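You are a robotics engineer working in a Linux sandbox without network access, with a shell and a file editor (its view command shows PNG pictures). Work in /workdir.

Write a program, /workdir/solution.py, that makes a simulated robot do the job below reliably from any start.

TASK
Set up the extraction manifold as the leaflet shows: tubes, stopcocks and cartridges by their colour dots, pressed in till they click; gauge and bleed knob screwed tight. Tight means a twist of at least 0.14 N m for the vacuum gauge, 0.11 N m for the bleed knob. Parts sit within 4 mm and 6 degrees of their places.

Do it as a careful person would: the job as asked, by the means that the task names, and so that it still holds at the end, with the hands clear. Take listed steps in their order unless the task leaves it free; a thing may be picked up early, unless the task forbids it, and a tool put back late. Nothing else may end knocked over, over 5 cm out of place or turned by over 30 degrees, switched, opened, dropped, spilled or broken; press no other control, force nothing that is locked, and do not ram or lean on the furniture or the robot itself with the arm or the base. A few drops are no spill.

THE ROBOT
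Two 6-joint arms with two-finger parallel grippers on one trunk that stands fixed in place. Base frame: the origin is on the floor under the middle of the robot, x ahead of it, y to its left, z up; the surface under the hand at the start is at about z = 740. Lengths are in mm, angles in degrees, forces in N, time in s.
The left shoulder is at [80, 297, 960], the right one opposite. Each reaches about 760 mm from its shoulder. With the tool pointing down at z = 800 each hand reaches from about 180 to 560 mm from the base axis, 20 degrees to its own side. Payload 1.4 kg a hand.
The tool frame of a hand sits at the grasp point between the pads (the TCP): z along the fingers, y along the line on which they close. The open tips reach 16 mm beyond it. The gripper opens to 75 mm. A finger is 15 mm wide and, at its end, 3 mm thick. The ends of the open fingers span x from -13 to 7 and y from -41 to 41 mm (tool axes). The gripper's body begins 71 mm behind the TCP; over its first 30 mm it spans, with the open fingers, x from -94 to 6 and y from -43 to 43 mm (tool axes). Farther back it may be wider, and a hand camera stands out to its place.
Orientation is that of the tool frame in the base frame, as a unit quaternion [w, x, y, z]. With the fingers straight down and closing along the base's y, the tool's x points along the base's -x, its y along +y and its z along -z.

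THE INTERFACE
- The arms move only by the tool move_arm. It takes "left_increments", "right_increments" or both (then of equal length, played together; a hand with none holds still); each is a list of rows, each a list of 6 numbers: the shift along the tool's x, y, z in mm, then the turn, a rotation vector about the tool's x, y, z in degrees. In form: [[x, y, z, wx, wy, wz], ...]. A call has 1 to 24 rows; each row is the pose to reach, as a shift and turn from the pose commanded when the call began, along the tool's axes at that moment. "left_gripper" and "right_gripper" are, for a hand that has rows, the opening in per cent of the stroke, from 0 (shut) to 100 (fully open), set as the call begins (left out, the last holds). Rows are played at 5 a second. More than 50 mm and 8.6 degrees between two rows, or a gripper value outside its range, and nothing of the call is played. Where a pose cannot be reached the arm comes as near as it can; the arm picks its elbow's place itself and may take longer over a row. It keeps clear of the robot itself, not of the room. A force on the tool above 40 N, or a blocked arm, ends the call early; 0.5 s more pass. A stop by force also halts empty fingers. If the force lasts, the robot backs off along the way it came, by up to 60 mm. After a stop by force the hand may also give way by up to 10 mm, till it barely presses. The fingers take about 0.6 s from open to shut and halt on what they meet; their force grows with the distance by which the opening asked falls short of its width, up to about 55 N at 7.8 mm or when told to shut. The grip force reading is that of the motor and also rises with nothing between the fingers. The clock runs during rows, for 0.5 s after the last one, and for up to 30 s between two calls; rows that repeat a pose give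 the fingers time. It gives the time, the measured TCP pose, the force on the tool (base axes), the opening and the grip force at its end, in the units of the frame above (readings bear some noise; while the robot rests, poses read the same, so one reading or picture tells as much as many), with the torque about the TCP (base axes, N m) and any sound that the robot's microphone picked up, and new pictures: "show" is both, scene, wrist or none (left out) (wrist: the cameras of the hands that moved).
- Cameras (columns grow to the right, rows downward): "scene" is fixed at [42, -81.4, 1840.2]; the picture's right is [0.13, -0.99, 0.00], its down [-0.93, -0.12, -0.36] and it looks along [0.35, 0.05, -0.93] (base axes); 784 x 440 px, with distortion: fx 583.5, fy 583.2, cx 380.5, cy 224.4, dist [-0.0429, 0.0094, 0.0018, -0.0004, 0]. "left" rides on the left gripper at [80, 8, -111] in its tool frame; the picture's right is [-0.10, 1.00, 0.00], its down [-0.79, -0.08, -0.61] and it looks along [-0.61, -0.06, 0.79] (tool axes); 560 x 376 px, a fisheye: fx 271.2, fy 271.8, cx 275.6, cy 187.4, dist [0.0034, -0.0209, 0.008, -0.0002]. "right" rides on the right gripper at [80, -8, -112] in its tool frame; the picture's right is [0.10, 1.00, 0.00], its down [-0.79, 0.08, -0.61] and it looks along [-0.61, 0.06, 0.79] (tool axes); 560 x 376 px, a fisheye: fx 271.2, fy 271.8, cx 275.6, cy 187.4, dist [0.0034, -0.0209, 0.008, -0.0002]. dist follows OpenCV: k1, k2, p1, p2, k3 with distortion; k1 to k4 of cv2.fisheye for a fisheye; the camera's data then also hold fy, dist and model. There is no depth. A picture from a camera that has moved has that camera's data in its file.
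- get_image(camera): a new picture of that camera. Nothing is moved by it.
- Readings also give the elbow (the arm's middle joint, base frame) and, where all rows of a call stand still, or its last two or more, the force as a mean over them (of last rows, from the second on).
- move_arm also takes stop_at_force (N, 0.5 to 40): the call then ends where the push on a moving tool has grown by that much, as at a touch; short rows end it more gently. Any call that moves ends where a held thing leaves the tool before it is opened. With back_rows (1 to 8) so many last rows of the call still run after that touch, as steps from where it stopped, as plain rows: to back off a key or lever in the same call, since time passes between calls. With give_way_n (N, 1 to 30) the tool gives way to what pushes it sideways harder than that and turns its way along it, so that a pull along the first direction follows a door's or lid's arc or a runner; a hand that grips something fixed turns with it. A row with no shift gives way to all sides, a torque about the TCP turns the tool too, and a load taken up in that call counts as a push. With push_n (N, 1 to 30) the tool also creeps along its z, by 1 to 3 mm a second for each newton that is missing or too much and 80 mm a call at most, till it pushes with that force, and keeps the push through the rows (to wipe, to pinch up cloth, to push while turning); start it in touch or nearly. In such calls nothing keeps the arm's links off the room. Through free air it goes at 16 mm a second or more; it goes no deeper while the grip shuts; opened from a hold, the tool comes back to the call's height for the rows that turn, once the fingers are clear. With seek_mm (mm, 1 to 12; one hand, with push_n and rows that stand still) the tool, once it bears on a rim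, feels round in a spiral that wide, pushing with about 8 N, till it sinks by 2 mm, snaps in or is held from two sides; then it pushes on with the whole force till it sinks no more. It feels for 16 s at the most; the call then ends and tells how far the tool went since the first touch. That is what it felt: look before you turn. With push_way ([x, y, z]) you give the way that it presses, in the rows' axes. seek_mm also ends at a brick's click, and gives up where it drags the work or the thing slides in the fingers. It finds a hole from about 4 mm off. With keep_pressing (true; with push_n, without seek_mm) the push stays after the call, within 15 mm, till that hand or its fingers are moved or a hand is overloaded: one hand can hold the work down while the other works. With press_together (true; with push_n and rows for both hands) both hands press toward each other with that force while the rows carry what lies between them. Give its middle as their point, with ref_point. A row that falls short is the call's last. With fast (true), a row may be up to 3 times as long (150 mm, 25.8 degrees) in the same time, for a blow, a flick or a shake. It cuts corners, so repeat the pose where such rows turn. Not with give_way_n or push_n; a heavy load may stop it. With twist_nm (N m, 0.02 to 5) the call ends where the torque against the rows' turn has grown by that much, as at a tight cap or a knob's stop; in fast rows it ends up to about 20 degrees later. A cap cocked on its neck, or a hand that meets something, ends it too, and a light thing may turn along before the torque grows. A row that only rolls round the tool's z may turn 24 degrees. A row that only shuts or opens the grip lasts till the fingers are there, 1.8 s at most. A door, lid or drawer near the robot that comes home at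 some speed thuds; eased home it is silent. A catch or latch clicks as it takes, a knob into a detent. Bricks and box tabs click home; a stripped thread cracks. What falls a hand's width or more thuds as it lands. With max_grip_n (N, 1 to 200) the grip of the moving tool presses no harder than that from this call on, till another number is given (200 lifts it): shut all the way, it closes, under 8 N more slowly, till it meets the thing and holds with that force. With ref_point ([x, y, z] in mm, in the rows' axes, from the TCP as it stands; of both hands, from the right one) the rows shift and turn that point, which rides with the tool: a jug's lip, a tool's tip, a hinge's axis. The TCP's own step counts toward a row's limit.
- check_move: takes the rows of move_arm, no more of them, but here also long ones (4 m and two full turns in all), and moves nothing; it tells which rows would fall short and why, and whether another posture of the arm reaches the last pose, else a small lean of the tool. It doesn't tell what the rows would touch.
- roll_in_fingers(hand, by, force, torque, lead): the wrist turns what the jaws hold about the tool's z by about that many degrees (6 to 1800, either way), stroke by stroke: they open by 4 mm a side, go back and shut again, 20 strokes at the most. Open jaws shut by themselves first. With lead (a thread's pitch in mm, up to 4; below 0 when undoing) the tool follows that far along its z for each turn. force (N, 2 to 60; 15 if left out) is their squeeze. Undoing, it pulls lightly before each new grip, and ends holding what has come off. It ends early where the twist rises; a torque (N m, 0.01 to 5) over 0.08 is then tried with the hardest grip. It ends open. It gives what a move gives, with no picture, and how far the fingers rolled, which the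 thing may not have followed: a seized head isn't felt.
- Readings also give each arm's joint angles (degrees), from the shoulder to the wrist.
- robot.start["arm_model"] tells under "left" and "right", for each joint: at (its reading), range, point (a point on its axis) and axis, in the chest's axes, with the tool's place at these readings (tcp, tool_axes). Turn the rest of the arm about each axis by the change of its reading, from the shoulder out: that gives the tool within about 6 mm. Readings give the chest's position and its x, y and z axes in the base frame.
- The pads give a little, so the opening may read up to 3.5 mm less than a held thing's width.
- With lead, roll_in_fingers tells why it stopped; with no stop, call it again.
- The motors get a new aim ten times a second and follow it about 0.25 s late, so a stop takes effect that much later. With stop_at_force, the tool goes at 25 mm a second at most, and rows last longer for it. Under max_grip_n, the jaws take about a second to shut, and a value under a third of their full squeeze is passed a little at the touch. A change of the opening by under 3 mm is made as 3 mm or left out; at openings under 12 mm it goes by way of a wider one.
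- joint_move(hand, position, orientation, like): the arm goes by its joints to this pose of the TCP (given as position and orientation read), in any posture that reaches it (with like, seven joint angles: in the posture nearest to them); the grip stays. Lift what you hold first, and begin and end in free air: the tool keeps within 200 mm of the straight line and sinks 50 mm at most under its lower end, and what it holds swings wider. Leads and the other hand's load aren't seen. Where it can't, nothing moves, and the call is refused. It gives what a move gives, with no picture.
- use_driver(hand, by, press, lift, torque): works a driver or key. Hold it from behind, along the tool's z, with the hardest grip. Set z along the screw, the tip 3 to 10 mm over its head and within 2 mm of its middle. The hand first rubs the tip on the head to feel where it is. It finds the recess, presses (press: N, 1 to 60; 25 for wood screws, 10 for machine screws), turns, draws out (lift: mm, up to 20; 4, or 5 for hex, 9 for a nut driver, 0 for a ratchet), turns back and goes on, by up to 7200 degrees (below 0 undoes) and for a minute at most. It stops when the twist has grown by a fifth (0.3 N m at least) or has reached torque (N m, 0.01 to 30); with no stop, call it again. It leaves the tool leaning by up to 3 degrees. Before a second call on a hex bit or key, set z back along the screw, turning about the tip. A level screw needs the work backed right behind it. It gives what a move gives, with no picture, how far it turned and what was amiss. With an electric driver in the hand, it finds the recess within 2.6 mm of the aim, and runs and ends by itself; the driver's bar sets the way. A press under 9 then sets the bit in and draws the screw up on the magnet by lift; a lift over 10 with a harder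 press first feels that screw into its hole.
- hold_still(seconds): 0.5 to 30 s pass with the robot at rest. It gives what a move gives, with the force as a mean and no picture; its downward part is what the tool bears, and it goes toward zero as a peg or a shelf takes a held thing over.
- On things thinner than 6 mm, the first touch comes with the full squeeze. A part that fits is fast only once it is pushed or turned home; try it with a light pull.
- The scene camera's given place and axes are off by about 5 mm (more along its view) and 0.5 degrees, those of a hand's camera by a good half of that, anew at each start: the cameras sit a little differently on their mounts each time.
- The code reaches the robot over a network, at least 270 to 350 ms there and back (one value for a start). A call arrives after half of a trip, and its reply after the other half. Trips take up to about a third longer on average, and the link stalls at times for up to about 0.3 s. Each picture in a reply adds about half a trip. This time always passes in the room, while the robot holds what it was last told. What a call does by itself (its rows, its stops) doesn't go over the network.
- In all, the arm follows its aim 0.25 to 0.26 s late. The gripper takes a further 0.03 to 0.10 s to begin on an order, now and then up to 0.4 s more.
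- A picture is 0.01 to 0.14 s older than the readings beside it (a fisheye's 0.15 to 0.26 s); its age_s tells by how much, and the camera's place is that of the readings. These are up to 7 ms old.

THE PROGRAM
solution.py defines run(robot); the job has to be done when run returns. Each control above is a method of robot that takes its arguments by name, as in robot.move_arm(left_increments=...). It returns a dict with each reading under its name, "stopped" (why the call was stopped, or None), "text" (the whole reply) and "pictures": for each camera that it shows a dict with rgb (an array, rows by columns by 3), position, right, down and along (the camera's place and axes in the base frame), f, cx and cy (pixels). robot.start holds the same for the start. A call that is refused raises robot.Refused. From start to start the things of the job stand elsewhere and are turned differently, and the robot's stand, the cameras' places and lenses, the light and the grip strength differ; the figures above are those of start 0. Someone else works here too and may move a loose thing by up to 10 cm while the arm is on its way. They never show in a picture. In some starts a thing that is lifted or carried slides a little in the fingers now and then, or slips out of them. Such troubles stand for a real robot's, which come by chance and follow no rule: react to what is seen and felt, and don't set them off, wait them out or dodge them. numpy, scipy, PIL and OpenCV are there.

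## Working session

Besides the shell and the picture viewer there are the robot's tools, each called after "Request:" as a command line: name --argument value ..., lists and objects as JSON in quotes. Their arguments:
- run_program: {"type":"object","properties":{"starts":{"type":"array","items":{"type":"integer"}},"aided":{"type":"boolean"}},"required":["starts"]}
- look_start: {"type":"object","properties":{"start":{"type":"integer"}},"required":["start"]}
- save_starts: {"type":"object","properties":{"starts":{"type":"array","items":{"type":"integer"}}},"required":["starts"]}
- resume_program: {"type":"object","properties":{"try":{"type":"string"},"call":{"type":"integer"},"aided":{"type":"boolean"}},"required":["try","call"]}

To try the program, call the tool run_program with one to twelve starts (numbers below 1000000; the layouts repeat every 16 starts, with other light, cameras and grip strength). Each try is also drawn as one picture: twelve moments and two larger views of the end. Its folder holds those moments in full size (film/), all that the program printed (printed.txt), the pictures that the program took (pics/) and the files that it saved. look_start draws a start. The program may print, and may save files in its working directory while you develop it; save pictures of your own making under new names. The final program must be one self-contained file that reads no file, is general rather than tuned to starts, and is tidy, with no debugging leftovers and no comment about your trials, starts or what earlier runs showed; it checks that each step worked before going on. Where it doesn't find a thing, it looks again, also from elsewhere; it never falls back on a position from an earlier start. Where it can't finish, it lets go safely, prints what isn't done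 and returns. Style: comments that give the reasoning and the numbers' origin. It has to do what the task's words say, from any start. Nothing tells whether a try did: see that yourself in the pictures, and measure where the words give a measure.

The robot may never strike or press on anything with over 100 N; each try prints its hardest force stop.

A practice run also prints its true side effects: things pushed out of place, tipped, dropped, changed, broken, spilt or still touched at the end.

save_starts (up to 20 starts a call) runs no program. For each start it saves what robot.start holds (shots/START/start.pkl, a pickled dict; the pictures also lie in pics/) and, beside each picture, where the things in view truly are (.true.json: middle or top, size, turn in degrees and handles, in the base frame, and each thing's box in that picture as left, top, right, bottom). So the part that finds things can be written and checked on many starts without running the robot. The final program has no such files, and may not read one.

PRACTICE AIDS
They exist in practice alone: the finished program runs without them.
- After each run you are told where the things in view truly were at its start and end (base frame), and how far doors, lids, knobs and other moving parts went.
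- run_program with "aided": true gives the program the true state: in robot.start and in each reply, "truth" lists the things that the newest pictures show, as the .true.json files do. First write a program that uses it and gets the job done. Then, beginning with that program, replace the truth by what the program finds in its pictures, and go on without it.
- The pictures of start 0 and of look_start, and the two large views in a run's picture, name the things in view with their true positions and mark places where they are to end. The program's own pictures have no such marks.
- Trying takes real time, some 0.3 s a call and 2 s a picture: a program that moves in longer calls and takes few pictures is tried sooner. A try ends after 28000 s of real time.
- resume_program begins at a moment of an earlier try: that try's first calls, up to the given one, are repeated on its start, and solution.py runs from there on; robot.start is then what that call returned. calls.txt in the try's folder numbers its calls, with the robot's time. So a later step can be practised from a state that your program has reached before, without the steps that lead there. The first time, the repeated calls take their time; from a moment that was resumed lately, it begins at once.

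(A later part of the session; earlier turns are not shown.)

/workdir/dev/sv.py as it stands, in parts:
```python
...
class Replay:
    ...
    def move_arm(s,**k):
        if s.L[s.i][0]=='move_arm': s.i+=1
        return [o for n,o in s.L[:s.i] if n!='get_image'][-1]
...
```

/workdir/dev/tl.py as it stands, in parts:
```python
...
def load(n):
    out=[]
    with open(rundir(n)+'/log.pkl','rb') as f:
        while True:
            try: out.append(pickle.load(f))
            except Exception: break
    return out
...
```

```bash
cd /workdir; cat src/h_scout.py
```

```text
# ---------------------------------------------------------------- finding things

# The large things, and how well each tells the camera's pose.
LANDMARKS = {'tank': 1.0, 'tray': 1.0, 'rack': 1.0, 'lid': 1.2, 'stand': 0.3, 'leaflet': 0.2}
# The merit that a thing in good view reaches and that other things taken for it do not.
CONVINCING = dict(tank=110, tray=150, rack=105, lid=135, stand=68, leaflet=52,
                  gauge=34, knob=22, cartridge=18, tube=18, stopcock=20, plug=16)
# The survey: rings round the shoulder (radius, lean) and the first joint's angles on each. At 990
# the hand is over all but the leaflet, which stands beyond the outer ring.
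TOUR = ((210, 0, (-45, 5, 55)), (310, 5, (45, 15, -15, -45)), (400, 22, (-25, 5, 35)))
PARKED = np.array([-50, *TUCKED])


class Sighting:
    """A place at which a view seems to show a thing."""

    def __init__(self, thing, view, fit, start):
        self.view, self.fit, self.start = view, fit, start
        self.share, self.merit = fit.last['share'], fit.merit()
        self.pose = nudged(start, fit.change(1))
        self.middle = apply(self.pose, thing.edges[:, POINT].mean(0))
        eye = apply(inverse(self.pose), view.camera()[:3, 3])
        for surface, colour, merit, cost in COATS.get(thing.kind, ()):
            points = surface[facing(surface, eye), POINT]
            seen = apply(inverse(view.camera()) @ self.pose, points[~screened(points, eye, Solids(thing.solids(pose())))])
            pixels = fit.picture.project(seen[fit.picture.shows(seen)])
            if len(pixels) > 2:
                self.merit += (merit + cost) * fit.picture.is_colour(pixels, colour or thing.colour).mean() - cost
        # Small things roll off large ones, whose dots and parts are what is most often mistaken for them.
        if thing.kind in RESTS and Solids(thing.solids(start)).low[:, 2].min() > BENCH + 12:
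            self.merit -= CONVINCING[thing.kind] / 3
        # Between two poses of one thing, missing edges weigh more; and one askew has more freedom to fit.
        self.rank = self.merit * self.share ** 2 * (1 if thing.rests(start) else 0.75)
        # Many sightings are kept, and a prepared picture takes 10 MB.
        del fit.picture


class Scout:
    """Moves the arms through free air and keeps the world up to date from their pictures."""

    def __init__(self, robot):
        self.world = World()
        self.belief = Belief(self.world)
        self.arms = {hand: Arm(robot, hand, self.belief) for hand in HANDS}
        self.asides = itertools.cycle((0, -14, 8))

    def offer(self, fit, edges, at, spread, screens, least):
        origin = pose(at[:3, 3])
        return fit.add(moved(inverse(origin) @ at, edges), origin, spread, screens=screens, least=least)

    def match(self, view, focus=()):
        """Fit the known things to a view and learn from it. Gives the fit and the things seen."""
        world, belief, hand = self.world, self.belief, view.arm.hand
        belief.arrive(hand, view.joints)
        picture, tool, camera = view.picture(), view.tool(), inverse(view.camera())
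        fit = Fit(picture, tool, view.arm.mount, 1.3 * belief.spread(hand, view.joints))
        screens = world.screens(more=view.load.solids(tool @ view.hold, False) if view.load else ())
        shown = {}
        for thing in world.placed():
            points = apply(camera @ thing.pose, thing.edges[:, POINT])
            if thing.seat is None and (thing in focus or thing.kind not in RESTS):
                shown[thing] = (picture.shows(points) & (np.linalg.norm(points, axis=1) < 600)).mean()
        seen = {}
        # Large things in full view come first: they are hard to mistake, and narrow the search.
        for thing in sorted(shown, key=lambda t: -shown[t] * LANDMARKS.get(t.kind, 0)):
            if shown[thing] > 0.2 or thing in focus and thing.done:
                belief.loosen(thing, np.array([0.2, 0.2, 0, 0, 0, 0.1]) * (thing is not world.tank))
                spread = 1.3 * belief.spread(thing) + (0.4, 0.4, 0.2, 0.1, 0.1, 0.3)
                # The gauge's steel mirrors the bench, so half of its outline may not show. What sits in the tank cannot be far.
                least = 0.43 if thing is world.gauge else 0.5 if thing.done else 0.58
                number = self.offer(fit, world.edges(thing, focus), thing.pose, spread, screens, least)
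                if number:
                    seen[thing], thing.missed = number, 0
                elif thing.kind in LANDMARKS and fit.last['share'] < 0.4 and fit.last['shown'] > 0.7 * CONVINCING[thing.kind]:
                    thing.missed += 1
        if seen:
            belief.learn(hand, view.joints, fit, seen)
        if view.load:
            view.arm.doubts = 0 if self.match_load(view, picture) else view.arm.doubts + 1
        return fit, seen

    def match_load(self, view, picture):
        """See how a thing lies in the hand: between flat pads it can slide, swing about the closing line and roll.

        A large slide is only believed if it explains the picture clearly better than a small one.
        """
        arm, thing, grasp, best, least = view.arm, view.load, view.arm.grasp, None, -np.inf
        edges, roll, margin = thing.edges.copy(), 4 if thing.kind == 'stopcock' else 0.7, 0.4
        # A thing that was gripped askew may or may not have squared itself to the pads.
        askew, square = 1 + 35 * abs(grasp[1, 2]), heading(grasp[[2, 0], 2])
        guesses = [(8 * EZ, 0, 0, (1.2, 0.5, 0.7, askew, 2.5, roll), 0.4), (8 * EZ, 0, 0, (4, 0.5, 4, askew, 8, roll), 0.52)]
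        # A cartridge is mostly pinched by its thin flange, so it can swing and slide far.
        if thing.kind == 'cartridge':
            edges, margin = held_cartridge_outline(thing.colour), 0.15
            guesses += [(apply(grasp, 73 * EZ), swing, slide, (3, 0.5, 3, askew + 1, 5, roll), 0.6)
                        for slide in (0, -12, 12) for swing in range(-36, 25, 12)]
        # Anything may lie behind a held thing, so its pale parts can as well be the darker side of an edge.
        edges[edges[:, TINT].min(1) > 0, EITHER] = 1
        for large, (pivot, swing, slide, spread, share) in enumerate(guesses):
            fit = Fit(picture, view.tool(), arm.mount, [0] * 6)
            pads, local = spun(1, square + swing, pivot) @ pose(slide * EZ), inverse(spun(1, square, pivot)) @ grasp
            screens = self.world.screens(more=thing.solids(view.tool() @ pads @ local, False))
            if fit.add(moved(local, edges), pads, spread, True, screens, share, view.gap) and fit.merit() > least:
                best, arm.hold = fit, fit.pose(1) @ local
                arm.grasp = arm.hold if large else grasp
            least = max(least, fit.merit() + (0 if large else margin * fit.last['count'] + 6))
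        return best

    def sight(self, view, thing, start):
        """Match a thing near a pose in one view. Gives a sighting, or None."""
        world, fit = self.world, Fit(view.picture(), view.tool(), view.arm.mount, [0.1] * 3 + [0.01] * 3)
        # What the camera's pose may be off by shows as a thing that floats or leans.
        doubt = self.belief.spread(view.arm.hand, view.joints) + 3 * (not thing.rests(start))
        spread = [4, 4, 2 + doubt[:3].max(), *[0.5 + doubt[3:].max()] * 2, 8 if thing.kind in RESTS else 2.5]
        screens = world.screens([thing] + world.riders(thing), thing.solids(start, False))
        return self.offer(fit, world.edges(thing), start, spread, screens, 0.38) and Sighting(thing, view, fit, start)

    def judge(self, views, thing, starts):
        """For each of these poses: how well all the views bear it out, and their sightings, the best first."""
        table = [[self.sight(view, thing, start) for start in starts] for view in views]
        rows = [list(filter(None, row)) for row in zip(*table)]
        return [(sum(s.rank for s in row), sorted(row, key=lambda s: -s.rank)) for row in rows]

    def scan(self, view, thing, area=AREA):
        """Search a view for a thing. Gives sightings, the best first."""
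        world, picture, camera = self.world, view.picture(), view.camera()
        others = [s for t in world.placed([thing] + world.riders(thing)) for s in t.solids(clear=t is not world.tank)]
        taken, edges, ground, starts = Solids(others), world.edges(thing), world.ground(area, thing), []
        dotted = thing in (world.rack, world.lid)
        rare = ON_END.get(thing.kind, []) + PROPPED.get(thing.kind, []) if thing.astray else []
        for rest in RESTS.get(thing.kind, [pose()]) + rare:
            if thing.kind in RESTS:
                headings = [0] if thing.kind in SPINNING and abs(rest[2, 2]) > 0.99 else range(0, 360, 9)
            else:
                headings = range(-135, -45, 2) if thing is world.leaflet else range(0, 360, 4)
            # The gauge shows either its dial or its stem, so each gets candidates of its own.
            for marks in zip(thing.marks()) if thing is world.gauge else [thing.marks()[::1 + dotted]]:
                starts += candidates(picture, camera, edges, marks, rest, ground, taken, headings)
        if dotted and thing.astray:
            starts += candidates_askew(picture, camera, edges, thing.marks())
        sightings = list(filter(None, (self.sight(view, thing, start) for start in starts)))
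        # Two things cannot be in one place.
        if thing.kind in VALVE_HOLES and sightings:
            points = skin(others)[:, :3]
            sightings = [s for s in sightings if Solids(thing.solids(s.pose)).distance(points, 0).min() > -6]
        return sorted(sightings, key=lambda sighting: -sighting.rank)

    def accept(self, thing, sighting):
        view, flat = sighting.view, thing.rests(sighting.start)
        self.world.put(thing, sighting.start)
        thing.seat, thing.astray = None, False
        height, lean = (0.3, 0.1) if flat else (2, 3) if thing.kind in RESTS and thing.rests(sighting.start, True) else (10, 5)
        self.belief.loosen(thing, (40, 40, height, lean, lean, 10), kept=0)
        self.belief.arrive(view.arm.hand, view.joints)
        self.belief.learn(view.arm.hand, view.joints, sighting.fit, {thing: 1})
        thing.depth = 0.0 if flat else self.world.sunk(thing)

    def settle(self, thing, site, spin):
        """Note that a thing now stands at a site. The rack and the lid have play in the tank, so they stay their own."""
        self.world.put(thing, raised(site.place(), -site.slide) @ spin)
        thing.seat, thing.depth, thing.astray = None if thing.kind in LANDMARKS else site.seat, site.depth + site.slide, False
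        self.belief.loosen(thing, (1.2, 1.2, 1, 0.1, 0.1, 0.4) if site.seat else (3, 3, 0.3, 0.1, 0.1, 3), kept=0)

    def travel(self, arm, end, opening=None):
        """Move an arm to a posture or a pose, after the other one has got out of the way."""
        for other in self.arms.values():
            if other is not arm and np.abs(other.joints - PARKED).max() > 10 and end is not PARKED:
                self.travel(other, PARKED)
        end = posture(arm.hand, end) if end.ndim == 2 else end
        opening = None if arm.load else opening
        load = (skin(arm.load.solids(arm.hold)), harm_of_a_fall(self.world, arm.load, arm.hold)) if arm.load else ()
        way = find_way(arm.hand, posture(arm.hand, arm.place()), end, arm.gap, self.world.obstacles(), opening, *load)
        arm.refuge = 0.0
        for k, joints in enumerate(way[1:], 2):
            arm.swing(joints, opening=opening if k == len(way) else None)
        arm.refuge = arm.place()[2, 3]

    def tour(self, move):
        """Pictures of the whole bench from both hands; each tour takes them from other places than the last."""
        views, aside = [], next(self.asides)
        for arm in (self.arms['right'], self.arms['left']):
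            for radius, lean, swings in TOUR:
                for swing in swings:
                    joints = posture(arm.hand, tool_pose(shoulder(arm.hand) + (radius, 0, 30), 0, lean))
                    move(arm, np.r_[swing + aside, joints[1:]], opening=STROKE)
                    views.append(arm.view())
            move(arm, PARKED)
        return views

    def look_at(self, point, skip=0):
        """Point a hand at a spot from close by; `skip` passes over the views that were best."""
        options, solids, screens = [], self.world.obstacles(more=self.world.fallen()), self.world.screens()
        glass = Solids(self.world.tank.solids() if self.world.tank.pose is not None else [])
        for hand, aside, lean, distance in itertools.product(HANDS, range(-90, 91, 30), (0, 20, 40), (100, 150, 220)):
            T = tool_pose(point, heading(point - shoulder(hand)) + aside, lean) @ pose((0, 0, -distance))
            joints, eye = posture(hand, T), apply(T, self.arms[hand].mount[:3, 3])
            if leeway(joints).min() > 5 and clearance(hand, joints, STROKE, solids) > 20:
                hidden = [screened(point[None], eye, some, 0, 25)[0] for some in (screens, glass)]
                options.append((strain(joints) + distance / 25 + abs(lean - 25) / 15 + 20 * hidden[0] + 3 * hidden[1], hand, T, eye))
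        chosen = []
        for _, hand, T, eye in sorted(options, key=lambda option: option[0]):
            if all(angle_between(eye - point, other - point) > 18 for _, _, other in chosen):
                chosen.append((hand, T, eye))
        if len(chosen) <= skip:
            raise Trouble('no hand can look there')
        hand, T, _ = chosen[skip]
        self.travel(self.arms[hand], T, STROKE)
        return self.arms[hand].view()

    def inspect(self, thing, point, radius):
        """Look for a thing round a spot from close by, and take it into the world if it is there.

        From one side a small thing can look the same in two poses, so unless one pose stands out,
        there are more views and each pose is judged by all of them.
        """
        area = [(max(middle - radius, low), min(middle + radius, high)) for middle, (low, high) in zip(point, AREA)]
        point = np.array([*point[:2], BENCH + (20 if thing.kind in RESTS else 80)])
        views, starts, need = [], [], CONVINCING[thing.kind]
        for skip in range(4 if thing.astray else 3):
            try:
                views.append(self.look_at(point, skip))
            except Trouble:
                continue
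            self.match(views[-1])
            starts += [sighting.start for sighting in self.scan(views[-1], thing, area)[:6]]
            verdicts = self.judge(views, thing, starts)
            rank, row = max(verdicts, key=lambda verdict: verdict[0], default=(0, []))
            merit = sum(sorted(s.merit for s in row)[-2:])
            if merit > need / 2:
                best, point = row[0], row[0].middle
                plain = best.share > 0.78 and all(other < 0.6 * rank or max(apart(rival[0].pose, best.pose)) < 20
                                                  for other, rival in verdicts if rival)
                if merit > (1 if plain else 1.4) * need and (plain or len(views) > 1):
                    self.accept(thing, best)
                    for view in views:
                        self.match(view, [thing])
                    return True
            elif skip and not thing.astray:
                break
        return False

    def search(self, thing, views):
        """Look for a thing in the views of a tour: whatever looks like it gets a closer look."""
        doubtful, tried = [], []

        def holds(sighting):
            if any(np.linalg.norm(sighting.middle - other) < 25 for other in tried):
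                return False
            tried.append(sighting.middle)
            return self.inspect(thing, sighting.middle, 50 if thing.kind in RESTS else 170)

        def support(sighting):
            return sum(s.merit ** 2 for s in doubtful if np.linalg.norm(s.middle - sighting.middle) < 12)

        for view in views:
            for sighting in self.scan(view, thing)[:2]:
                if sighting.merit >= 0.8 * CONVINCING[thing.kind] and sighting.share > 0.75 and holds(sighting):
                    return True
                doubtful.append(sighting)
        return any(len(tried) < 8 and holds(sighting) for sighting in sorted(doubtful, key=support, reverse=True))

    def find(self, thing, views=()):
        """Find a thing in the views that there are, or else in those of a new tour."""
        if not self.search(thing, views):
            views = self.tour(self.travel)
            for view in views:
                self.match(view)
            if not self.search(thing, views):
                raise Impasse(f'the {thing.name} is not to be seen')

    def confirm(self, arm, thing):
        """Check from the hand's picture that a thing, or the one that it stands in, has not been moved."""
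        loose = thing if thing.seat is None else thing.seat
        seen = self.match(arm.view(), [thing])[1]
        if not (loose in seen or loose.depth or loose.vouched):
            before, loose.astray = loose.pose, True
            self.relocate(loose)
            # Found at the same place, it is only hard to see from here.
            loose.vouched = apart(before, loose.pose)[0] < 6
            raise Trouble(f'the {loose.name} was not seen where it had been')

    def stands_in(self, site):
        """Whether a picture shows the site's thing standing there; if so it is noted, turned as it is seen."""
        thing = site.thing
        top = site.own.high.max(0) * EZ + site.at[:3, 3] * (1, 1, 0)
        view = self.look_at(top)
        screens = self.world.screens(more=thing.solids(site.place(), False))
        edges = thing.edges[np.hypot(*thing.edges[:, :2].T) < 8] if thing.kind == 'stopcock' else thing.edges
        if not self.offer(self.match(view)[0], edges, site.place(), (1, 1, 2, 2, 2, 2), screens, 0.6):
            return False
        angle = self.lever_angle(site, [view, self.look_at(top, 1)]) if thing.kind == 'stopcock' else 0
        self.settle(thing, site, spun(2, angle))
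        return True

    def lever_angle(self, site, views):
        """How far a stopcock is turned in its site. The views refine each guess, every one as far as it is sure."""
        thing, guesses = site.thing, np.arange(0, 360, 12)
        edges = np.vstack([thing.edges, lever_outline(thing.colour)])
        merit, pull, certainty = np.zeros((3, len(guesses)))
        for view in views:
            self.match(view)
            screens = self.world.screens([thing], thing.solids(site.place())[:1])
            for k, guess in enumerate(guesses):
                fit = Fit(view.picture(), view.tool(), view.arm.mount, [0.1] * 3 + [0.01] * 3)
                if self.offer(fit, edges, site.place() @ spun(2, guess), (2, 2, 2, 1.5, 1.5, 12), screens, 0.4):
                    merit[k] += 1.3 * fit.last['count'] - 0.3 * fit.last['shown']
                    pull[k] += fit.change(1)[5] / fit.covariance[-1, -1]
                    certainty[k] += 1 / fit.covariance[-1, -1] - 1
        return (guesses + pull / (1 + certainty))[merit.argmax()]

    def relocate(self, thing, sites=()):
        """Find a thing again: in a hole that it may have dropped into, near its last place, or anywhere."""
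        middle = apply(thing.pose, thing.edges[:, POINT].mean(0))
        for arm in self.arms.values():
            arm.withdraw()
        holes = [site for site in [*sites, *free_holes(self.world, thing)]
                 if site.seat and not site.slide and np.hypot(*(thing.pose - site.at)[:2, 3]) < 17]
        if holes and self.stands_in(holes[0]):
            return
        if not self.inspect(thing, middle, 140 if thing.kind in RESTS else 250):
            self.find(thing)

    def catch_up(self):
        """Find large things again that two pictures in a row should have shown: someone may have moved them."""
        for thing in self.world.placed():
            if thing.missed > 1 and not thing.depth and thing is not self.world.leaflet:
                self.inspect(thing, thing.pose[:3, 3], 250)
                # If it is only hard to see, this is not to happen after every other picture.
                thing.missed = -6

    def read_tray(self, views):
        """Tell by their bands' colours which parts stand in which holes of the tray."""
        world = self.world
        holes = [(kind, world.tray.pose @ pose((x, y, z))) for kind, (y, z, _) in TRAY_ROWS.items() for x in TRAY_X]
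        screens = world.screens(more=[s for kind, T in holes for s in Thing(kind).solids(T)])
        votes, counts = np.zeros((len(holes), len(COLOURS))), np.full(len(holes), 1e-6)
        for view in views:
            picture, camera = view.picture(), view.camera()
            for k, (kind, T) in enumerate(holes):
                radius, low, high = BANDS[kind]
                toward = heading(camera[:3, 3] - T[:3, 3])
                band = np.array([T[:3, 3] + turn(2, toward + side) @ (radius, 0, z)
                                 for side in (-35, 0, 35) for z in np.linspace(low + 2, high - 2, 4)])
                seen = apply(inverse(camera), band[~screened(band, camera[:3, 3], screens)])
                seen = seen[picture.shows(seen) & (np.linalg.norm(seen, axis=1) < 450)]
                votes[k] += [picture.is_colour(picture.project(seen), colour).sum() for colour in COLOURS]
                counts[k] += len(seen)
        shares = votes / counts[:, None]
        for row, kind in enumerate(TRAY_ROWS):
            table = shares[6 * row:6 * row + 6].T
            for part, colour, hole in zip(world.parts[kind], *linear_sum_assignment(-table)):
                part.paint(COLOURS[colour])
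                if table[colour, hole] > 0.3:
                    part.pose, part.seat = holes[6 * row + hole][1], world.tray
        world.plug.pose, world.plug.seat = holes[12 + shares[12:].max(1).argmin()][1], world.tray
        for part in world.riders(world.tray):
            part.depth = TRAY_TOP - (part.pose - world.tray.pose)[2, 3]
        world.stocked = True

    def find_leaflet(self, views):
        """In one view any long pale edge can pass for the leaflet's, so all views vote."""
        leaflet = self.world.leaflet
        sightings = sorted((s for view in views for s in self.scan(view, leaflet)[:2]), key=lambda s: -s.merit)
        if sightings:
            verdicts = self.judge(views, leaflet, [s.start for s in sightings[:12]])
            self.accept(leaflet, max(verdicts, key=lambda verdict: verdict[0])[1][0])

    def survey(self):
        world = self.world
        self.arms['left'].swing(PARKED)
        views = self.tour(lambda arm, joints, **options: arm.swing(joints, **options))
        for arm in self.arms.values():
            arm.calibrate([view for view in views if view.arm is arm])
        large = [world.tank, world.tray, world.rack, world.lid, world.stand]
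        for view in views:
            self.match(view)
            for thing in large:
                for sighting in self.scan(view, thing)[:1] if thing.pose is None else ():
                    if sighting.merit >= CONVINCING[thing.kind] and sighting.share > 0.8:
                        self.accept(thing, sighting)
        self.find_leaflet(views)
        for view in views:
            self.match(view)
        for thing in large:
            if thing.pose is None:
                self.find(thing, views)
        close = self.look_at(apply(world.tray.pose, (0, -10, 100)))
        self.match(close)
        self.read_tray(views + [close])
        for thing in world.things:
            if thing.pose is None:
                self.find(thing, views)
        world.mark_borders()
```

```bash
cd /workdir/dev; cat > t150.py <<'E'
import pickle,glob,sys,numpy as np
def recs(d):
    out=[]
    with open(d+'/log.pkl','rb') as f:
        while True:
            try: out.append(pickle.load(f))
            except Exception: break
    return out
if __name__=='__main__':
    d=glob.glob('/workdir/runs/041_start177*')[0]
    R=recs(d)
    if len(R)==1: R=R[0]
    for n,name,kw,r in R:
        if 641<=n<=647 and name=='move_arm':
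            print(n,{k:(v if 'incr' not in k else v[-1]) for k,v in kw.items()})
            print(r['text'])
E
python t150.py
```

```text
641 {'right_increments': [-33.15, 28.053, 132.725, 0.095, -0.069, 0.032], 'right_gripper': 37.333333333333336}
time: 1411.1
left_position: [272.6, 559.4, 977.2]
left_orientation: [0.147, -0.382, 0.908, 0.092]
left_wrist_force: [0.5, 1.1, 0.5]
left_ft_torque: [0.0, -0.01, 0.0]
left_finger_gap: 28.5
left_finger_force: 0.0
left_joint angles: [-49.2, 5.0, 0.0, 99.9, 55.2, 92.0, -3.9]
left_elbow: [88.1, 331.9, 1222.9]
right_position: [267.9, 87.0, 835.3]
right_orientation: [0.129, -0.351, 0.926, 0.047]
right_wrist_force: [0.5, -1.8, 0.0]
right_ft_torque: [-0.01, 0.01, -0.02]
right_finger_gap: 28.5
right_finger_force: 0.0
right_joint angles: [61.9, 37.9, 0.0, 86.7, 40.7, 95.6, 19.7]
right_elbow: [145.9, -139.0, 1168.0]
right joints allow a turn about the tool's z of: [100.0, -140.0]
chest position: [0.0, -0.0, 959.9]
chest axes: [[1.0, 0.0, 0.0], [0.0, 1.0, 0.0], [0.0, 0.0, 1.0]]
643 {'right_increments': [1.164, -2.114, 14.167, 0.266, -0.149, 0.325]}
time: 1413.1
left_position: [272.6, 559.4, 977.2]
left_orientation: [0.147, -0.382, 0.908, 0.092]
left_wrist_force: [2.0, 0.7, -0.8]
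left_ft_torque: [-0.03, 0.01, -0.02]
left_finger_gap: 28.5
left_finger_force: 0.1
left_joint angles: [-49.2, 5.0, 0.0, 99.9, 55.2, 92.0, -3.9]
left_elbow: [88.1, 331.9, 1222.9]
right_position: [270.7, 88.4, 821.0]
right_orientation: [0.131, -0.35, 0.926, 0.045]
right_wrist_force: [0.3, -0.1, 0.8]
right_ft_torque: [0.01, 0.03, -0.01]
right_finger_gap: 28.5
right_finger_force: 0.1
right_joint angles: [61.8, 39.6, 0.0, 87.3, 38.3, 95.9, 19.6]
right_elbow: [149.0, -134.0, 1163.0]
right joints allow a turn about the tool's z of: [100.0, -100.0]
chest position: [0.0, -0.0, 959.9]
chest axes: [[1.0, 0.0, 0.0], [0.0, 1.0, 0.0], [0.0, 0.0, 1.0]]
644 {'right_increments': [4.764, -1.285, 16.32, -0.02, -0.002, 0.289], 'stop_at_force': 6}
time: 1414.9
left_position: [272.6, 559.4, 977.2]
left_orientation: [0.147, -0.382, 0.908, 0.092]
left_wrist_force: [0.1, 0.6, 0.4]
left_ft_torque: [-0.03, 0.03, 0.01]
left_finger_gap: 28.5
left_finger_force: 0.0
left_joint angles: [-49.2, 5.0, 0.0, 99.9, 55.2, 92.0, -3.9]
left_elbow: [88.1, 331.9, 1222.9]
right_position: [272.3, 87.1, 804.1]
right_orientation: [0.131, -0.346, 0.928, 0.045]
right_wrist_force: [-0.6, 0.4, 0.1]
right_ft_torque: [-0.02, 0.05, 0.0]
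right_finger_gap: 28.5
right_finger_force: 0.1
right_joint angles: [61.5, 41.2, 0.0, 88.8, 35.3, 95.9, 19.8]
right_elbow: [152.0, -130.0, 1159.0]
right joints allow a turn about the tool's z of: [100.0, -90.0]
chest position: [0.0, -0.0, 959.9]
chest axes: [[1.0, 0.0, 0.0], [0.0, 1.0, 0.0], [0.0, 0.0, 1.0]]
645 {'right_increments': [0.0, 0.0, 0.0, 0.0, 0.0, 0.0], 'max_grip_n': 200, 'right_gripper': 0.0}
time: 1416.1
left_position: [272.8, 559.3, 977.2]
left_orientation: [0.148, -0.382, 0.908, 0.093]
left_wrist_force: [0.3, -0.2, 1.1]
left_mean force: [0.52, 0.38, 0.63]
left_ft_torque: [0.03, -0.03, 0.01]
left_finger_gap: 28.5
left_finger_force: 0.1
left_joint angles: [-49.1, 4.9, 0.0, 100.0, 55.2, 92.0, -3.9]
left_elbow: [88.1, 331.9, 1222.9]
right_position: [268.7, 89.5, 804.7]
right_orientation: [0.126, -0.342, 0.93, 0.054]
right_wrist_force: [-1.3, -2.5, 0.0]
right_mean force: [-1.68, -0.98, 46.96]
right_ft_torque: [0.02, 0.02, -0.01]
right_finger_gap: 10.9
right_finger_force: 57.3
right_joint angles: [61.6, 41.0, 0.0, 88.8, 35.2, 94.8, 20.6]
right_elbow: [152.0, -130.0, 1159.0]
right joints allow a turn about the tool's z of: [100.0, -90.0]
chest position: [0.0, -0.0, 959.9]
chest axes: [[1.0, 0.0, 0.0], [0.0, 1.0, 0.0], [0.0, 0.0, 1.0]]
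stops so far: 1, the hardest at 303 N
stopped in row 1 (right hand): the force on the tool passed its limit at 303 N (the readings are from after the stop); the commanded pose is now the measured one
646 {'right_increments': [-8.325, -0.881, -28.747, 0.019, 0.003, 0.092]}
time: 1417.8
left_position: [272.8, 559.3, 977.2]
left_orientation: [0.148, -0.382, 0.908, 0.093]
left_wrist_force: [-0.9, -0.1, 0.6]
left_ft_torque: [0.0, -0.01, -0.03]
left_finger_gap: 28.5
left_finger_force: 0.1
left_joint angles: [-49.1, 4.9, 0.0, 100.0, 55.2, 92.0, -3.9]
left_elbow: [88.1, 331.9, 1222.9]
right_position: [270.9, 87.8, 833.0]
right_orientation: [0.127, -0.347, 0.928, 0.051]
right_wrist_force: [0.5, 0.5, -0.4]
right_ft_torque: [0.02, 0.0, -0.03]
right_finger_gap: 12.5
right_finger_force: 0.1
right_joint angles: [61.4, 38.4, 0.0, 86.4, 40.3, 95.1, 19.8]
right_elbow: [148.0, -138.0, 1167.0]
right joints allow a turn about the tool's z of: [100.0, -140.0]
chest position: [0.0, -0.0, 959.9]
chest axes: [[1.0, 0.0, 0.0], [0.0, 1.0, 0.0], [0.0, 0.0, 1.0]]
stops so far: 1, the hardest at 303 N
647 {'right_increments': [21.397, -160.394, -151.158, 3.456, 0.71, 9.064]}
time: 1421.4
left_position: [272.8, 559.3, 977.2]
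left_orientation: [0.148, -0.382, 0.908, 0.093]
left_wrist_force: [0.6, -0.2, 1.1]
left_ft_torque: [0.0, 0.02, 0.01]
left_finger_gap: 28.5
left_finger_force: 0.1
left_joint angles: [-49.1, 4.9, 0.0, 100.0, 55.2, 92.0, -3.9]
left_elbow: [88.1, 331.9, 1222.9]
right_position: [330.1, -73.8, 973.4]
right_orientation: [0.132, -0.266, 0.955, 0.027]
right_wrist_force: [0.5, 1.2, 0.2]
right_ft_torque: [-0.01, 0.03, 0.0]
right_finger_gap: 12.5
right_finger_force: 0.0
right_joint angles: [40.5, 13.1, 0.0, 90.7, 61.2, 93.6, 8.9]
right_elbow: [120.9, -248.1, 1217.0]
right joints allow a turn about the tool's z of: [110.0, -130.0]
chest position: [0.0, -0.0, 959.9]
chest axes: [[1.0, 0.0, 0.0], [0.0, 1.0, 0.0], [0.0, 0.0, 1.0]]
stops so far: 1, the hardest at 303 N
```

```bash
cd /workdir; cp solution.py /workdir/dev/sol_041.py; ls runs | grep 041; grep -n "^ *64[2-6]\b" runs/041_start177*/calls.txt | cut -c1-160; cat > solution.py <<'E'
def show(r, tag):
    print('==', tag, r.get('stopped'), r.get('right_position'), r.get('right_finger_gap'), r.get('right_finger_force'), r.get('right_wrist_force'))
    for t in r.get('truth', []):
        if any(k in str(t.get('name')) for k in ('tray', 'stopcock', 'plug')):
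            print('   ', {k: v for k, v in t.items() if k not in ('box', 'boxes', 'size', 'handles')})

def run(robot):
    show(robot.start, 'start')
    r = robot.move_arm(right_increments=[[0]*6], right_gripper=0.0, max_grip_n=200, show='both')
    show(r, 'closed')
    r = robot.move_arm(right_increments=[[0]*6]*2, show='both')
    show(r, 'later')
E
```

```text
041_start162
041_start163
041_start165
041_start166
041_start168
041_start171
041_start172
041_start174
041_start175
041_start177
041_start183
041_start185
642:642 1411.4 s get_image
643:643 1413.1 s move_arm
644:644 1414.9 s move_arm
645:645 1416.1 s move_arm
646:646 1417.8 s move_arm
```

Request:
resume_program --try "041_start177" --call 644 --aided true

```text
start 177: the program ran to its end; ended at 1418 s after 2 calls; force stops 1, the hardest at 303 N; side effects: none; picture: runs/042_start177/film.png
truly, at the start (base frame, mm): manifold rack middle [404.0, -276.0, 794.0], turned 4.0 degrees; manifold lid middle [564.0, -378.0, 761.0], turned -172.0 degrees; red collection tube middle [377.0, 203.0, 794.0], turned -95.0 degrees; yellow collection tube middle [369.0, 119.0, 794.0], turned -95.0 degrees; green collection tube middle [385.0, 286.0, 794.0], turned -95.0 degrees; blue collection tube middle [373.0, 161.0, 794.0], turned -95.0 degrees; purple collection tube middle [381.0, 245.0, 794.0], turned -95.0 degrees; red stopcock middle [275.0, 170.0, 779.0], turned -95.0 degrees; red extraction cartridge middle [334.0, 249.0, 781.0], turned -95.0 degrees; yellow stopcock middle [287.0, 296.0, 779.0], turned -95.0 degrees; yellow extraction cartridge middle [326.0, 166.0, 781.0], turned -95.0 degrees; green stopcock middle [271.0, 129.0, 779.0], turned -95.0 degrees; green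 extraction cartridge middle [330.0, 207.0, 781.0], turned -95.0 degrees; blue stopcock middle [283.0, 254.0, 779.0], turned -95.0 degrees; blue extraction cartridge middle [322.0, 124.0, 781.0], turned -95.0 degrees; purple stopcock middle [279.0, 212.0, 779.0], turned -95.0 degrees
truly, at the end (base frame, mm): manifold rack middle [407.0, -89.0, 804.0], turned -86.0 degrees; manifold lid middle [406.0, -89.0, 865.0], turned -86.0 degrees; red collection tube middle [400.0, 0.0, 804.0], turned -161.0 degrees; yellow collection tube middle [403.0, -36.0, 804.0], turned -111.0 degrees; green collection tube middle [405.0, -70.0, 804.0], turned -176.0 degrees; blue collection tube middle [409.0, -107.0, 804.0], turned -57.0 degrees; purple collection tube middle [411.0, -144.0, 804.0], turned -141.0 degrees; red stopcock middle [139.0, 295.0, 745.0], turned 29.0 degrees; red extraction cartridge middle [365.0, 364.0, 781.0], turned -112.0 degrees; yellow stopcock middle [355.0, 405.0, 775.0], turned -24.0 degrees; yellow extraction cartridge middle [343.0, 284.0, 781.0], turned -96.0 degrees; green stopcock middle [201.0, 297.0, 745.0], turned -174.0 degrees; green extraction cartridge middle [356.0, 324.0, 781.0], turned -28.0 degrees; blue stopcock middle [188.0, 52.0, 745.0], turned 116.0 degrees; blue extraction cartridge middle [331.0, 244.0, 781.0], turned -95.0 degrees; purple stopcock middle [407.0, -143.0, 896.0], turned -87.0 degrees
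== start None [272.2, 87.0, 803.8] 28.5 0.1 [0.5, -0.4, 0.9]
    {'name': 'red stopcock', 'centre': [275.0, 171.0, 779.0], 'yaw': -96.0, 'tilt': 0, 'foot_top_z': [762.0, 797.0]}
    {'name': 'yellow stopcock', 'centre': [288.0, 296.0, 779.0], 'yaw': -96.0, 'tilt': 0, 'foot_top_z': [762.0, 797.0]}
    {'name': 'green stopcock', 'centre': [271.0, 129.0, 779.0], 'yaw': -96.0, 'tilt': 0, 'foot_top_z': [762.0, 797.0]}
    {'name': 'blue stopcock', 'centre': [267.0, 85.0, 779.0], 'yaw': -66.0, 'tilt': 0, 'foot_top_z': [762.0, 797.0]}
    {'name': 'purple stopcock', 'centre': [407.0, -143.0, 896.0], 'yaw': -87.0, 'tilt': 0, 'foot_top_z': [878.0, 913.0]}
== closed stopped in row 1 (right hand): the force on the tool passed its limit at 303 N (the readings are from after the stop); the commanded pose is now the measured one [268.8, 89.6, 804.9] 10.9 57.0 [-0.9, -2.1, 0.3]
    {'name': 'red stopcock', 'centre': [151.0, 313.0, 760.0], 'yaw': -134.0, 'tilt': 73, 'foot_top_z': [744.0, 775.0]}
    {'name': 'yellow stopcock', 'centre': [355.0, 405.0, 775.0], 'yaw': -24.0, 'tilt': 88, 'foot_top_z': [767.0, 783.0]}
    {'name': 'green stopcock', 'centre': [211.0, 285.0, 758.0], 'yaw': 144.0, 'tilt': 32, 'foot_top_z': [736.0, 779.0]}
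    {'name': 'blue stopcock', 'centre': [270.0, 91.0, 777.0], 'yaw': -50.0, 'tilt': 11, 'foot_top_z': [757.0, 796.0]}
    {'name': 'purple stopcock', 'centre': [407.0, -143.0, 896.0], 'yaw': -87.0, 'tilt': 0, 'foot_top_z': [878.0, 913.0]}
== later None [269.9, 89.1, 804.3] 12.5 0.0 [0.2, 0.3, -0.4]
    {'name': 'red stopcock', 'centre': [139.0, 295.0, 745.0], 'yaw': 29.0, 'tilt': 88, 'foot_top_z': [737.0, 753.0]}
    {'name': 'yellow stopcock', 'centre': [355.0, 405.0, 775.0], 'yaw': -24.0, 'tilt': 88, 'foot_top_z': [767.0, 783.0]}
    {'name': 'green stopcock', 'centre': [201.0, 297.0, 745.0], 'yaw': -174.0, 'tilt': 88, 'foot_top_z': [737.0, 753.0]}
    {'name': 'blue stopcock', 'centre': [188.0, 52.0, 745.0], 'yaw': 116.0, 'tilt': 88, 'foot_top_z': [737.0, 753.0]}
    {'name': 'purple stopcock', 'centre': [407.0, -143.0, 896.0], 'yaw': -87.0, 'tilt': 0, 'foot_top_z': [878.0, 913.0]}
```

```bash
cd /workdir; cat > solution.py <<'E'
def show(r, tag):
    print('==', tag, r.get('stopped'), r.get('right_position'), r.get('right_finger_gap'), r.get('right_finger_force'), r.get('right_wrist_force'), r.get('right_mean force'))
    for t in r.get('truth', []):
        if any(k in str(t.get('name')) for k in ('tray', 'blue stopcock', 'green stopcock')):
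            print('   ', {k: v for k, v in t.items() if k not in ('box', 'boxes', 'size', 'handles')})

def run(robot):
    r = robot.move_arm(right_increments=[[0]*6], right_gripper=24.0, show='wrist')
    show(r, '18 mm')
    r = robot.move_arm(right_increments=[[0]*6], right_gripper=0.0, max_grip_n=7, show='wrist')
    show(r, '7 N')
    r = robot.move_arm(right_increments=[[0]*6], right_gripper=0.0, max_grip_n=200, show='wrist')
    show(r, 'closed')
    r = robot.move_arm(right_increments=[[0]*6]*2, show='wrist')
    show(r, 'later')
E
```

```text
(no output)
```

Request:
resume_program --try "041_start177" --call 644 --aided true

```text
start 177: the program ran to its end; ended at 1421 s after 4 calls; force stops 0; side effects: spe tap blue is still touched; picture: runs/043_start177/film.png
truly, at the start (base frame, mm): manifold rack middle [404.0, -276.0, 794.0], turned 4.0 degrees; manifold lid middle [564.0, -378.0, 761.0], turned -172.0 degrees; red collection tube middle [377.0, 203.0, 794.0], turned -95.0 degrees; yellow collection tube middle [369.0, 119.0, 794.0], turned -95.0 degrees; green collection tube middle [385.0, 286.0, 794.0], turned -95.0 degrees; blue collection tube middle [373.0, 161.0, 794.0], turned -95.0 degrees; purple collection tube middle [381.0, 245.0, 794.0], turned -95.0 degrees; red stopcock middle [275.0, 170.0, 779.0], turned -95.0 degrees; red extraction cartridge middle [334.0, 249.0, 781.0], turned -95.0 degrees; yellow stopcock middle [287.0, 296.0, 779.0], turned -95.0 degrees; yellow extraction cartridge middle [326.0, 166.0, 781.0], turned -95.0 degrees; green stopcock middle [271.0, 129.0, 779.0], turned -95.0 degrees; green extraction cartridge middle [330.0, 207.0, 781.0], turned -95.0 degrees; blue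 stopcock middle [283.0, 254.0, 779.0], turned -95.0 degrees; blue extraction cartridge middle [322.0, 124.0, 781.0], turned -95.0 degrees; purple stopcock middle [279.0, 212.0, 779.0], turned -95.0 degrees
truly, at the end (base frame, mm): manifold rack middle [407.0, -89.0, 804.0], turned -86.0 degrees; manifold lid middle [406.0, -89.0, 865.0], turned -86.0 degrees; red collection tube middle [400.0, 0.0, 804.0], turned -161.0 degrees; yellow collection tube middle [403.0, -36.0, 804.0], turned -111.0 degrees; green collection tube middle [405.0, -70.0, 804.0], turned -176.0 degrees; blue collection tube middle [409.0, -107.0, 804.0], turned -57.0 degrees; purple collection tube middle [411.0, -144.0, 804.0], turned -141.0 degrees; red stopcock middle [276.0, 171.0, 779.0], turned -96.0 degrees; yellow stopcock middle [288.0, 296.0, 779.0], turned -96.0 degrees; yellow extraction cartridge middle [327.0, 165.0, 781.0], turned -96.0 degrees; green stopcock middle [272.0, 129.0, 779.0], turned -96.0 degrees; blue stopcock middle [268.0, 85.0, 780.0], turned -71.0 degrees; blue extraction cartridge middle [323.0, 124.0, 781.0], turned -96.0 degrees; purple stopcock middle [407.0, -143.0, 896.0], turned -87.0 degrees; purple extraction cartridge middle [387.0, 287.0, 781.0], turned 175.0 degrees; blanking stopper middle [412.0, -178.0, 891.0], turned -141.0 degrees
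== 18 mm None [271.9, 87.0, 803.8] 18.3 0.1 [0.7, -0.7, 0.6] [-0.07, 0.18, 0.67]
    {'name': 'green stopcock', 'centre': [271.0, 129.0, 779.0], 'yaw': -96.0, 'tilt': 0, 'foot_top_z': [762.0, 797.0]}
    {'name': 'blue stopcock', 'centre': [267.0, 85.0, 779.0], 'yaw': -66.0, 'tilt': 0, 'foot_top_z': [762.0, 797.0]}
== 7 N None [271.6, 89.2, 802.9] 10.5 21.5 [-1.3, 0.1, -0.3] [-0.47, -0.11, 0.09]
    {'name': 'green stopcock', 'centre': [272.0, 129.0, 779.0], 'yaw': -96.0, 'tilt': 0, 'foot_top_z': [762.0, 797.0]}
    {'name': 'blue stopcock', 'centre': [268.0, 86.0, 780.0], 'yaw': -71.0, 'tilt': 1, 'foot_top_z': [762.0, 797.0]}
== closed None [271.8, 89.0, 803.3] 10.1 51.1 [-0.7, -0.1, 0.0] [-0.45, -0.77, -0.13]
    {'name': 'green stopcock', 'centre': [272.0, 129.0, 779.0], 'yaw': -96.0, 'tilt': 0, 'foot_top_z': [762.0, 797.0]}
    {'name': 'blue stopcock', 'centre': [268.0, 85.0, 780.0], 'yaw': -71.0, 'tilt': 1, 'foot_top_z': [762.0, 798.0]}
== later None [271.8, 89.0, 803.3] 10.1 50.9 [-0.4, -1.2, 0.1] [-0.28, -0.95, 0.13]
    {'name': 'green stopcock', 'centre': [272.0, 129.0, 779.0], 'yaw': -96.0, 'tilt': 0, 'foot_top_z': [762.0, 797.0]}
    {'name': 'blue stopcock', 'centre': [268.0, 85.0, 780.0], 'yaw': -71.0, 'tilt': 1, 'foot_top_z': [762.0, 798.0]}
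```

```bash
cd /workdir/dev; cat > t151.py <<'E'
import glob,sys,numpy as np
from t150 import recs
rows=[];stops=[]
for run in ('026','027','034','036','039','040','041'):
  for d in sorted(glob.glob(f'/workdir/runs/{run}_start*')):
    try: R=recs(d)
    except Exception: continue
    if len(R)==1: R=R[0]
    for n,name,kw,r in R:
        if name!='move_arm' or not isinstance(r,dict): continue
        h='left' if 'left_increments' in kw else 'right'
        st=r.get('stopped')
        if st and 'stop_at_force' not in kw and 'passed its limit' in st:
            stops.append((d[-12:],n,{k:v for k,v in kw.items() if 'incr' not in k},len(kw[h+'_increments']),np.round(kw[h+'_increments'][-1],0).tolist(),st.split(' at ')[1][:6],r[h+'_finger_gap'],r[h+'_position']))
        if kw.get('max_grip_n')==200:
            rows.append((d[-12:],n,np.linalg.norm(r.get(h+'_mean force',[0,0,0])),r[h+'_finger_gap'],r[h+'_finger_force'],r[h+'_position'][2]))
print(len(rows))
for x in sorted(rows,key=lambda x:-x[2])[:15]: print(x)
f=np.array([x[4] for x in rows]); print(np.percentile(f,[0,1,5,50,95,100]))
print(len(stops))
for s in stops: print(s)
E
python t151.py | cut -c1-200
```

```text
1853
('041_start177', 645, np.float64(47.00025957375129), 10.9, 57.3, 804.7)
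('/026_start49', 644, np.float64(12.94689538074669), 17.9, 57.0, 798.8)
('/026_start49', 675, np.float64(7.646057807785657), 17.1, 57.0, 797.5)
('039_start146', 169, np.float64(6.4916330765070205), 24.8, 56.8, 759.2)
('039_start151', 1739, np.float64(5.664344622284205), 14.5, 55.9, 763.2)
('039_start145', 733, np.float64(5.5055789886259925), 10.5, 57.0, 796.7)
('/026_start49', 667, np.float64(5.421263690321657), 21.1, 57.1, 795.7)
('041_start175', 262, np.float64(5.42035976665756), 24.3, 54.1, 764.8)
('/036_start96', 618, np.float64(5.41962175801965), 11.0, 55.0, 801.8)
('039_start152', 392, np.float64(4.987855250505973), 13.4, 57.8, 763.0)
('036_start120', 67, np.float64(4.757583420182982), 40.6, 58.2, 775.8)
('041_start163', 105, np.float64(4.625699947035043), 0.0, 43.4, 806.6)
('041_start172', 157, np.float64(4.156115975282692), 24.6, 56.6, 758.0)
('/026_start49', 629, np.float64(3.99165379260276), 21.3, 56.7, 797.4)
('034_start105', 129, np.float64(3.9814319032227594), 25.2, 60.1, 771.2)
[39.9 50.7 51.4 57.1 60.1 60.7]
17
('/026_start50', 172, {}, 3, [8.0, -2.0, 11.0, 0.0, -0.0, -0.0], '40 N (', 31.5, [371.0, -137.3, 829.5])
('/026_start50', 232, {}, 3, [7.0, -0.0, 13.0, 0.0, -0.0, -0.0], '45 N (', 31.6, [370.7, -138.4, 829.5])
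('/034_start99', 380, {}, 4, [14.0, -3.0, 36.0, 1.0, 0.0, -0.0], '48 N (', 14.5, [527.3, -157.4, 972.3])
('/034_start99', 381, {}, 4, [18.0, -6.0, 38.0, 2.0, 3.0, -1.0], '50 N (', 14.5, [527.9, -156.2, 972.6])
('/034_start99', 384, {}, 5, [25.0, 19.0, 63.0, -2.0, 4.0, -10.0], '47 N (', 14.5, [522.7, -64.2, 973.3])
('/034_start99', 612, {}, 4, [1.0, 2.0, 11.0, -0.0, 0.0, 0.0], '43 N (', 15.0, [307.5, 33.3, 782.7])
('/034_start99', 629, {}, 4, [-0.0, 1.0, 13.0, -0.0, -0.0, 0.0], '43 N (', 15.0, [307.2, 34.1, 782.7])
('/034_start99', 647, {}, 4, [0.0, 0.0, 14.0, 0.0, -1.0, 0.0], '44 N (', 15.0, [306.2, 33.1, 783.0])
('/034_start99', 665, {}, 4, [-2.0, 1.0, 13.0, 0.0, -1.0, 0.0], '42 N (', 15.0, [306.3, 33.2, 782.7])
('/034_start99', 694, {}, 4, [1.0, 2.0, 11.0, -0.0, -0.0, 0.0], '41 N (', 15.0, [306.9, 60.0, 782.3])
('/034_start99', 712, {}, 4, [1.0, 2.0, 12.0, 0.0, -1.0, 0.0], '44 N (', 15.0, [306.4, 60.6, 782.4])
('/034_start99', 721, {}, 4, [1.0, 3.0, 12.0, 0.0, -1.0, 0.0], '42 N (', 15.0, [305.8, 61.7, 782.6])
('/034_start99', 739, {}, 4, [0.0, 2.0, 13.0, 1.0, -1.0, -0.0], '48 N (', 15.0, [304.3, 63.2, 782.7])
('/034_start99', 757, {}, 4, [0.0, 2.0, 13.0, 1.0, -1.0, 0.0], '46 N (', 15.0, [305.7, 61.4, 782.2])
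('/034_start99', 766, {}, 4, [2.0, 0.0, 11.0, 0.0, -0.0, 0.0], '41 N (', 15.0, [304.5, 61.2, 782.3])
('040_start153', 342, {'max_grip_n': 200, 'left_gripper': 0.0}, 1, [0.0, 0.0, 0.0, 0.0, 0.0, 0.0], '40 N (', 14.6, [356.9, 355.2, 761.7])
('041_start177', 645, {'max_grip_n': 200, 'right_gripper': 0.0}, 1, [0.0, 0.0, 0.0, 0.0, 0.0, 0.0], '303 N ', 10.9, [268.7, 89.5, 804.7])
```

```bash
cd /workdir; cat > solution.py <<'E'
import numpy as np
GENTLE = True
def run(robot):
    rng = np.random.default_rng(1)
    at = np.zeros(3)
    out = []
    for k in range(120):
        gentle = k < 60
        peak = []
        if gentle:
            r = robot.move_arm(right_increments=[[0]*6], right_gripper=0.0, max_grip_n=10)
            peak.append(np.linalg.norm(r['right_mean force']))
            if r['stopped']: print(k, r['stopped'])
            if k < 2: print(r['time'], r['right_finger_gap'], r['right_finger_force'])
        r = robot.move_arm(right_increments=[[0]*6], right_gripper=0.0, max_grip_n=200)
        if k < 2: print(r['time'], r['right_finger_gap'], r['right_finger_force'])
        peak.append(np.linalg.norm(r['right_mean force']))
        out.append((round(float(max(peak)), 1), r['right_finger_gap']))
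        if r['stopped']:
            print(k, r['stopped'])
            break
        robot.move_arm(right_increments=[[0]*6], right_gripper=37.3)
        new = rng.uniform(-1, 1, 3) * (2, 4, 1.5)
        robot.move_arm(right_increments=[[*(new - at), 0, 0, 0]])
        at = new
    print(out)
E
```

```text
(no output)
```

Request:
resume_program --try "041_start177" --call 644 --aided true

```text
start 177: the program ran to its end; ended at 1982 s after 420 calls; force stops 1, the hardest at 40 N; side effects: none; picture: runs/044_start177/film.png
truly, at the start (base frame, mm): manifold rack middle [404.0, -276.0, 794.0], turned 4.0 degrees; manifold lid middle [564.0, -378.0, 761.0], turned -172.0 degrees; red collection tube middle [377.0, 203.0, 794.0], turned -95.0 degrees; yellow collection tube middle [369.0, 119.0, 794.0], turned -95.0 degrees; green collection tube middle [385.0, 286.0, 794.0], turned -95.0 degrees; blue collection tube middle [373.0, 161.0, 794.0], turned -95.0 degrees; purple collection tube middle [381.0, 245.0, 794.0], turned -95.0 degrees; red stopcock middle [275.0, 170.0, 779.0], turned -95.0 degrees; red extraction cartridge middle [334.0, 249.0, 781.0], turned -95.0 degrees; yellow stopcock middle [287.0, 296.0, 779.0], turned -95.0 degrees; yellow extraction cartridge middle [326.0, 166.0, 781.0], turned -95.0 degrees; green stopcock middle [271.0, 129.0, 779.0], turned -95.0 degrees; green extraction cartridge middle [330.0, 207.0, 781.0], turned -95.0 degrees; blue stopcock middle [283.0, 254.0, 779.0], turned -95.0 degrees; blue extraction cartridge middle [322.0, 124.0, 781.0], turned -95.0 degrees; purple stopcock middle [279.0, 212.0, 779.0], turned -95.0 degrees
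truly, at the end (base frame, mm): manifold rack middle [407.0, -89.0, 804.0], turned -86.0 degrees; manifold lid middle [406.0, -89.0, 865.0], turned -86.0 degrees; red collection tube middle [400.0, 0.0, 804.0], turned -161.0 degrees; yellow collection tube middle [403.0, -36.0, 804.0], turned -111.0 degrees; green collection tube middle [405.0, -70.0, 804.0], turned -176.0 degrees; blue collection tube middle [409.0, -107.0, 804.0], turned -57.0 degrees; purple collection tube middle [411.0, -144.0, 804.0], turned -141.0 degrees; red stopcock middle [278.0, 168.0, 779.0], turned -95.0 degrees; yellow stopcock middle [288.0, 294.0, 779.0], turned -95.0 degrees; yellow extraction cartridge middle [329.0, 164.0, 781.0], turned -93.0 degrees; green stopcock middle [275.0, 126.0, 779.0], turned -96.0 degrees; blue stopcock middle [271.0, 83.0, 779.0], turned -64.0 degrees; blue extraction cartridge middle [325.0, 122.0, 781.0], turned -94.0 degrees; purple stopcock middle [407.0, -143.0, 896.0], turned -87.0 degrees; purple extraction cartridge middle [387.0, 287.0, 781.0], turned 176.0 degrees; blanking stopper middle [412.0, -178.0, 891.0], turned -141.0 degrees
1417.2 10.9 12.0
1418.7 10.5 49.5
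1423.2 10.9 11.8
1424.8 10.1 51.2
22 stopped in row 1 (right hand): the force on the tool passed its limit at 40 N (the readings are from after the stop); the commanded pose is now the measured one
[(0.3, 10.5), (0.4, 10.1), (1.7, 10.5), (0.6, 10.5), (0.4, 10.5), (2.5, 10.1), (1.1, 10.5), (0.3, 10.5), (0.6, 10.5), (0.4, 10.5), (0.6, 10.5), (0.4, 10.5), (0.5, 10.5), (0.2, 10.1), (1.3, 10.1), (3.6, 10.5), (0.4, 10.5), (0.2, 10.5), (1.9, 10.5), (0.3, 10.5), (0.7, 10.5), (0.3, 10.5), (1.0, 10.1), (0.6, 10.5), (0.9, 10.5), (1.1, 10.5), (0.8, 10.5), (0.5, 10.5), (0.4, 10.1), (1.7, 10.5), (0.4, 10.5), (0.5, 10.5), (1.2, 10.1), (0.4, 10.1), (0.5, 10.5), (0.6, 10.5), (1.0, 10.1), (0.4, 10.5), (0.3, 10.5), (0.4, 10.5), (1.4, 10.5), (0.9, 10.5), (1.2, 10.5), (0.4, 10.1), (0.2, 10.1), (1.2, 10.5), (0.3, 10.5), (0.5, 10.5), (0.6, 10.5), (0.5, 10.5), (0.5, 10.5), (0.8, 10.5), (1.4, 10.5), (0.3, 10.5), (0.4, 10.5), (0.3, 10.5), (1.1, 10.5), (1.0, 10.5), (0.2, 10.5), (3.8, 10.5), (0.6, 10.1), (0.7, 10.5), (0.5, 10.5), (0.4, 10.5), (0.5, 10.5), (1.3, 10.1), (0.4, 10.5), (0.3, 10.1), (1.3, 10.1), (0.4, 10.5), (0.4, 10.1), (0.6, 10.1), (0.6, 10.5), (2.3, 10.5), (0.8, 10.5), (1.2, 10.5), (0.4, 10.5), (0.8, 10.5), (0.6, 10.5), (0.7, 10.5), (0.4, 10.1), (0.6, 10.1), (0.5, 10.5), (0.3, 10.5), (0.2, 10.1), (0.5, 10.1), (0.1, 10.5), (0.5, 10.5), (1.1, 10.5), (0.2, 10.5), (0.3, 10.5), (0.4, 10.5), (1.7, 10.5), (0.8, 10.5), (0.5, 10.5), (1.0, 10.5), (0.4, 10.5), (0.4, 10.5), (1.2, 10.5), (0.3, 10.5), (0.5, 10.5), (0.6, 10.5), (0.5, 10.5), (1.3, 10.5), (0.5, 10.5), (1.8, 10.5), (0.5, 10.5), (0.5, 10.1), (0.6, 10.1), (0.2, 10.5), (0.4, 10.1), (1.7, 10.1), (0.4, 10.5), (0.2, 10.5), (0.4, 10.5), (0.8, 10.5), (1.2, 10.5), (1.5, 10.1), (0.2, 10.5), (0.8, 10.5)]
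```

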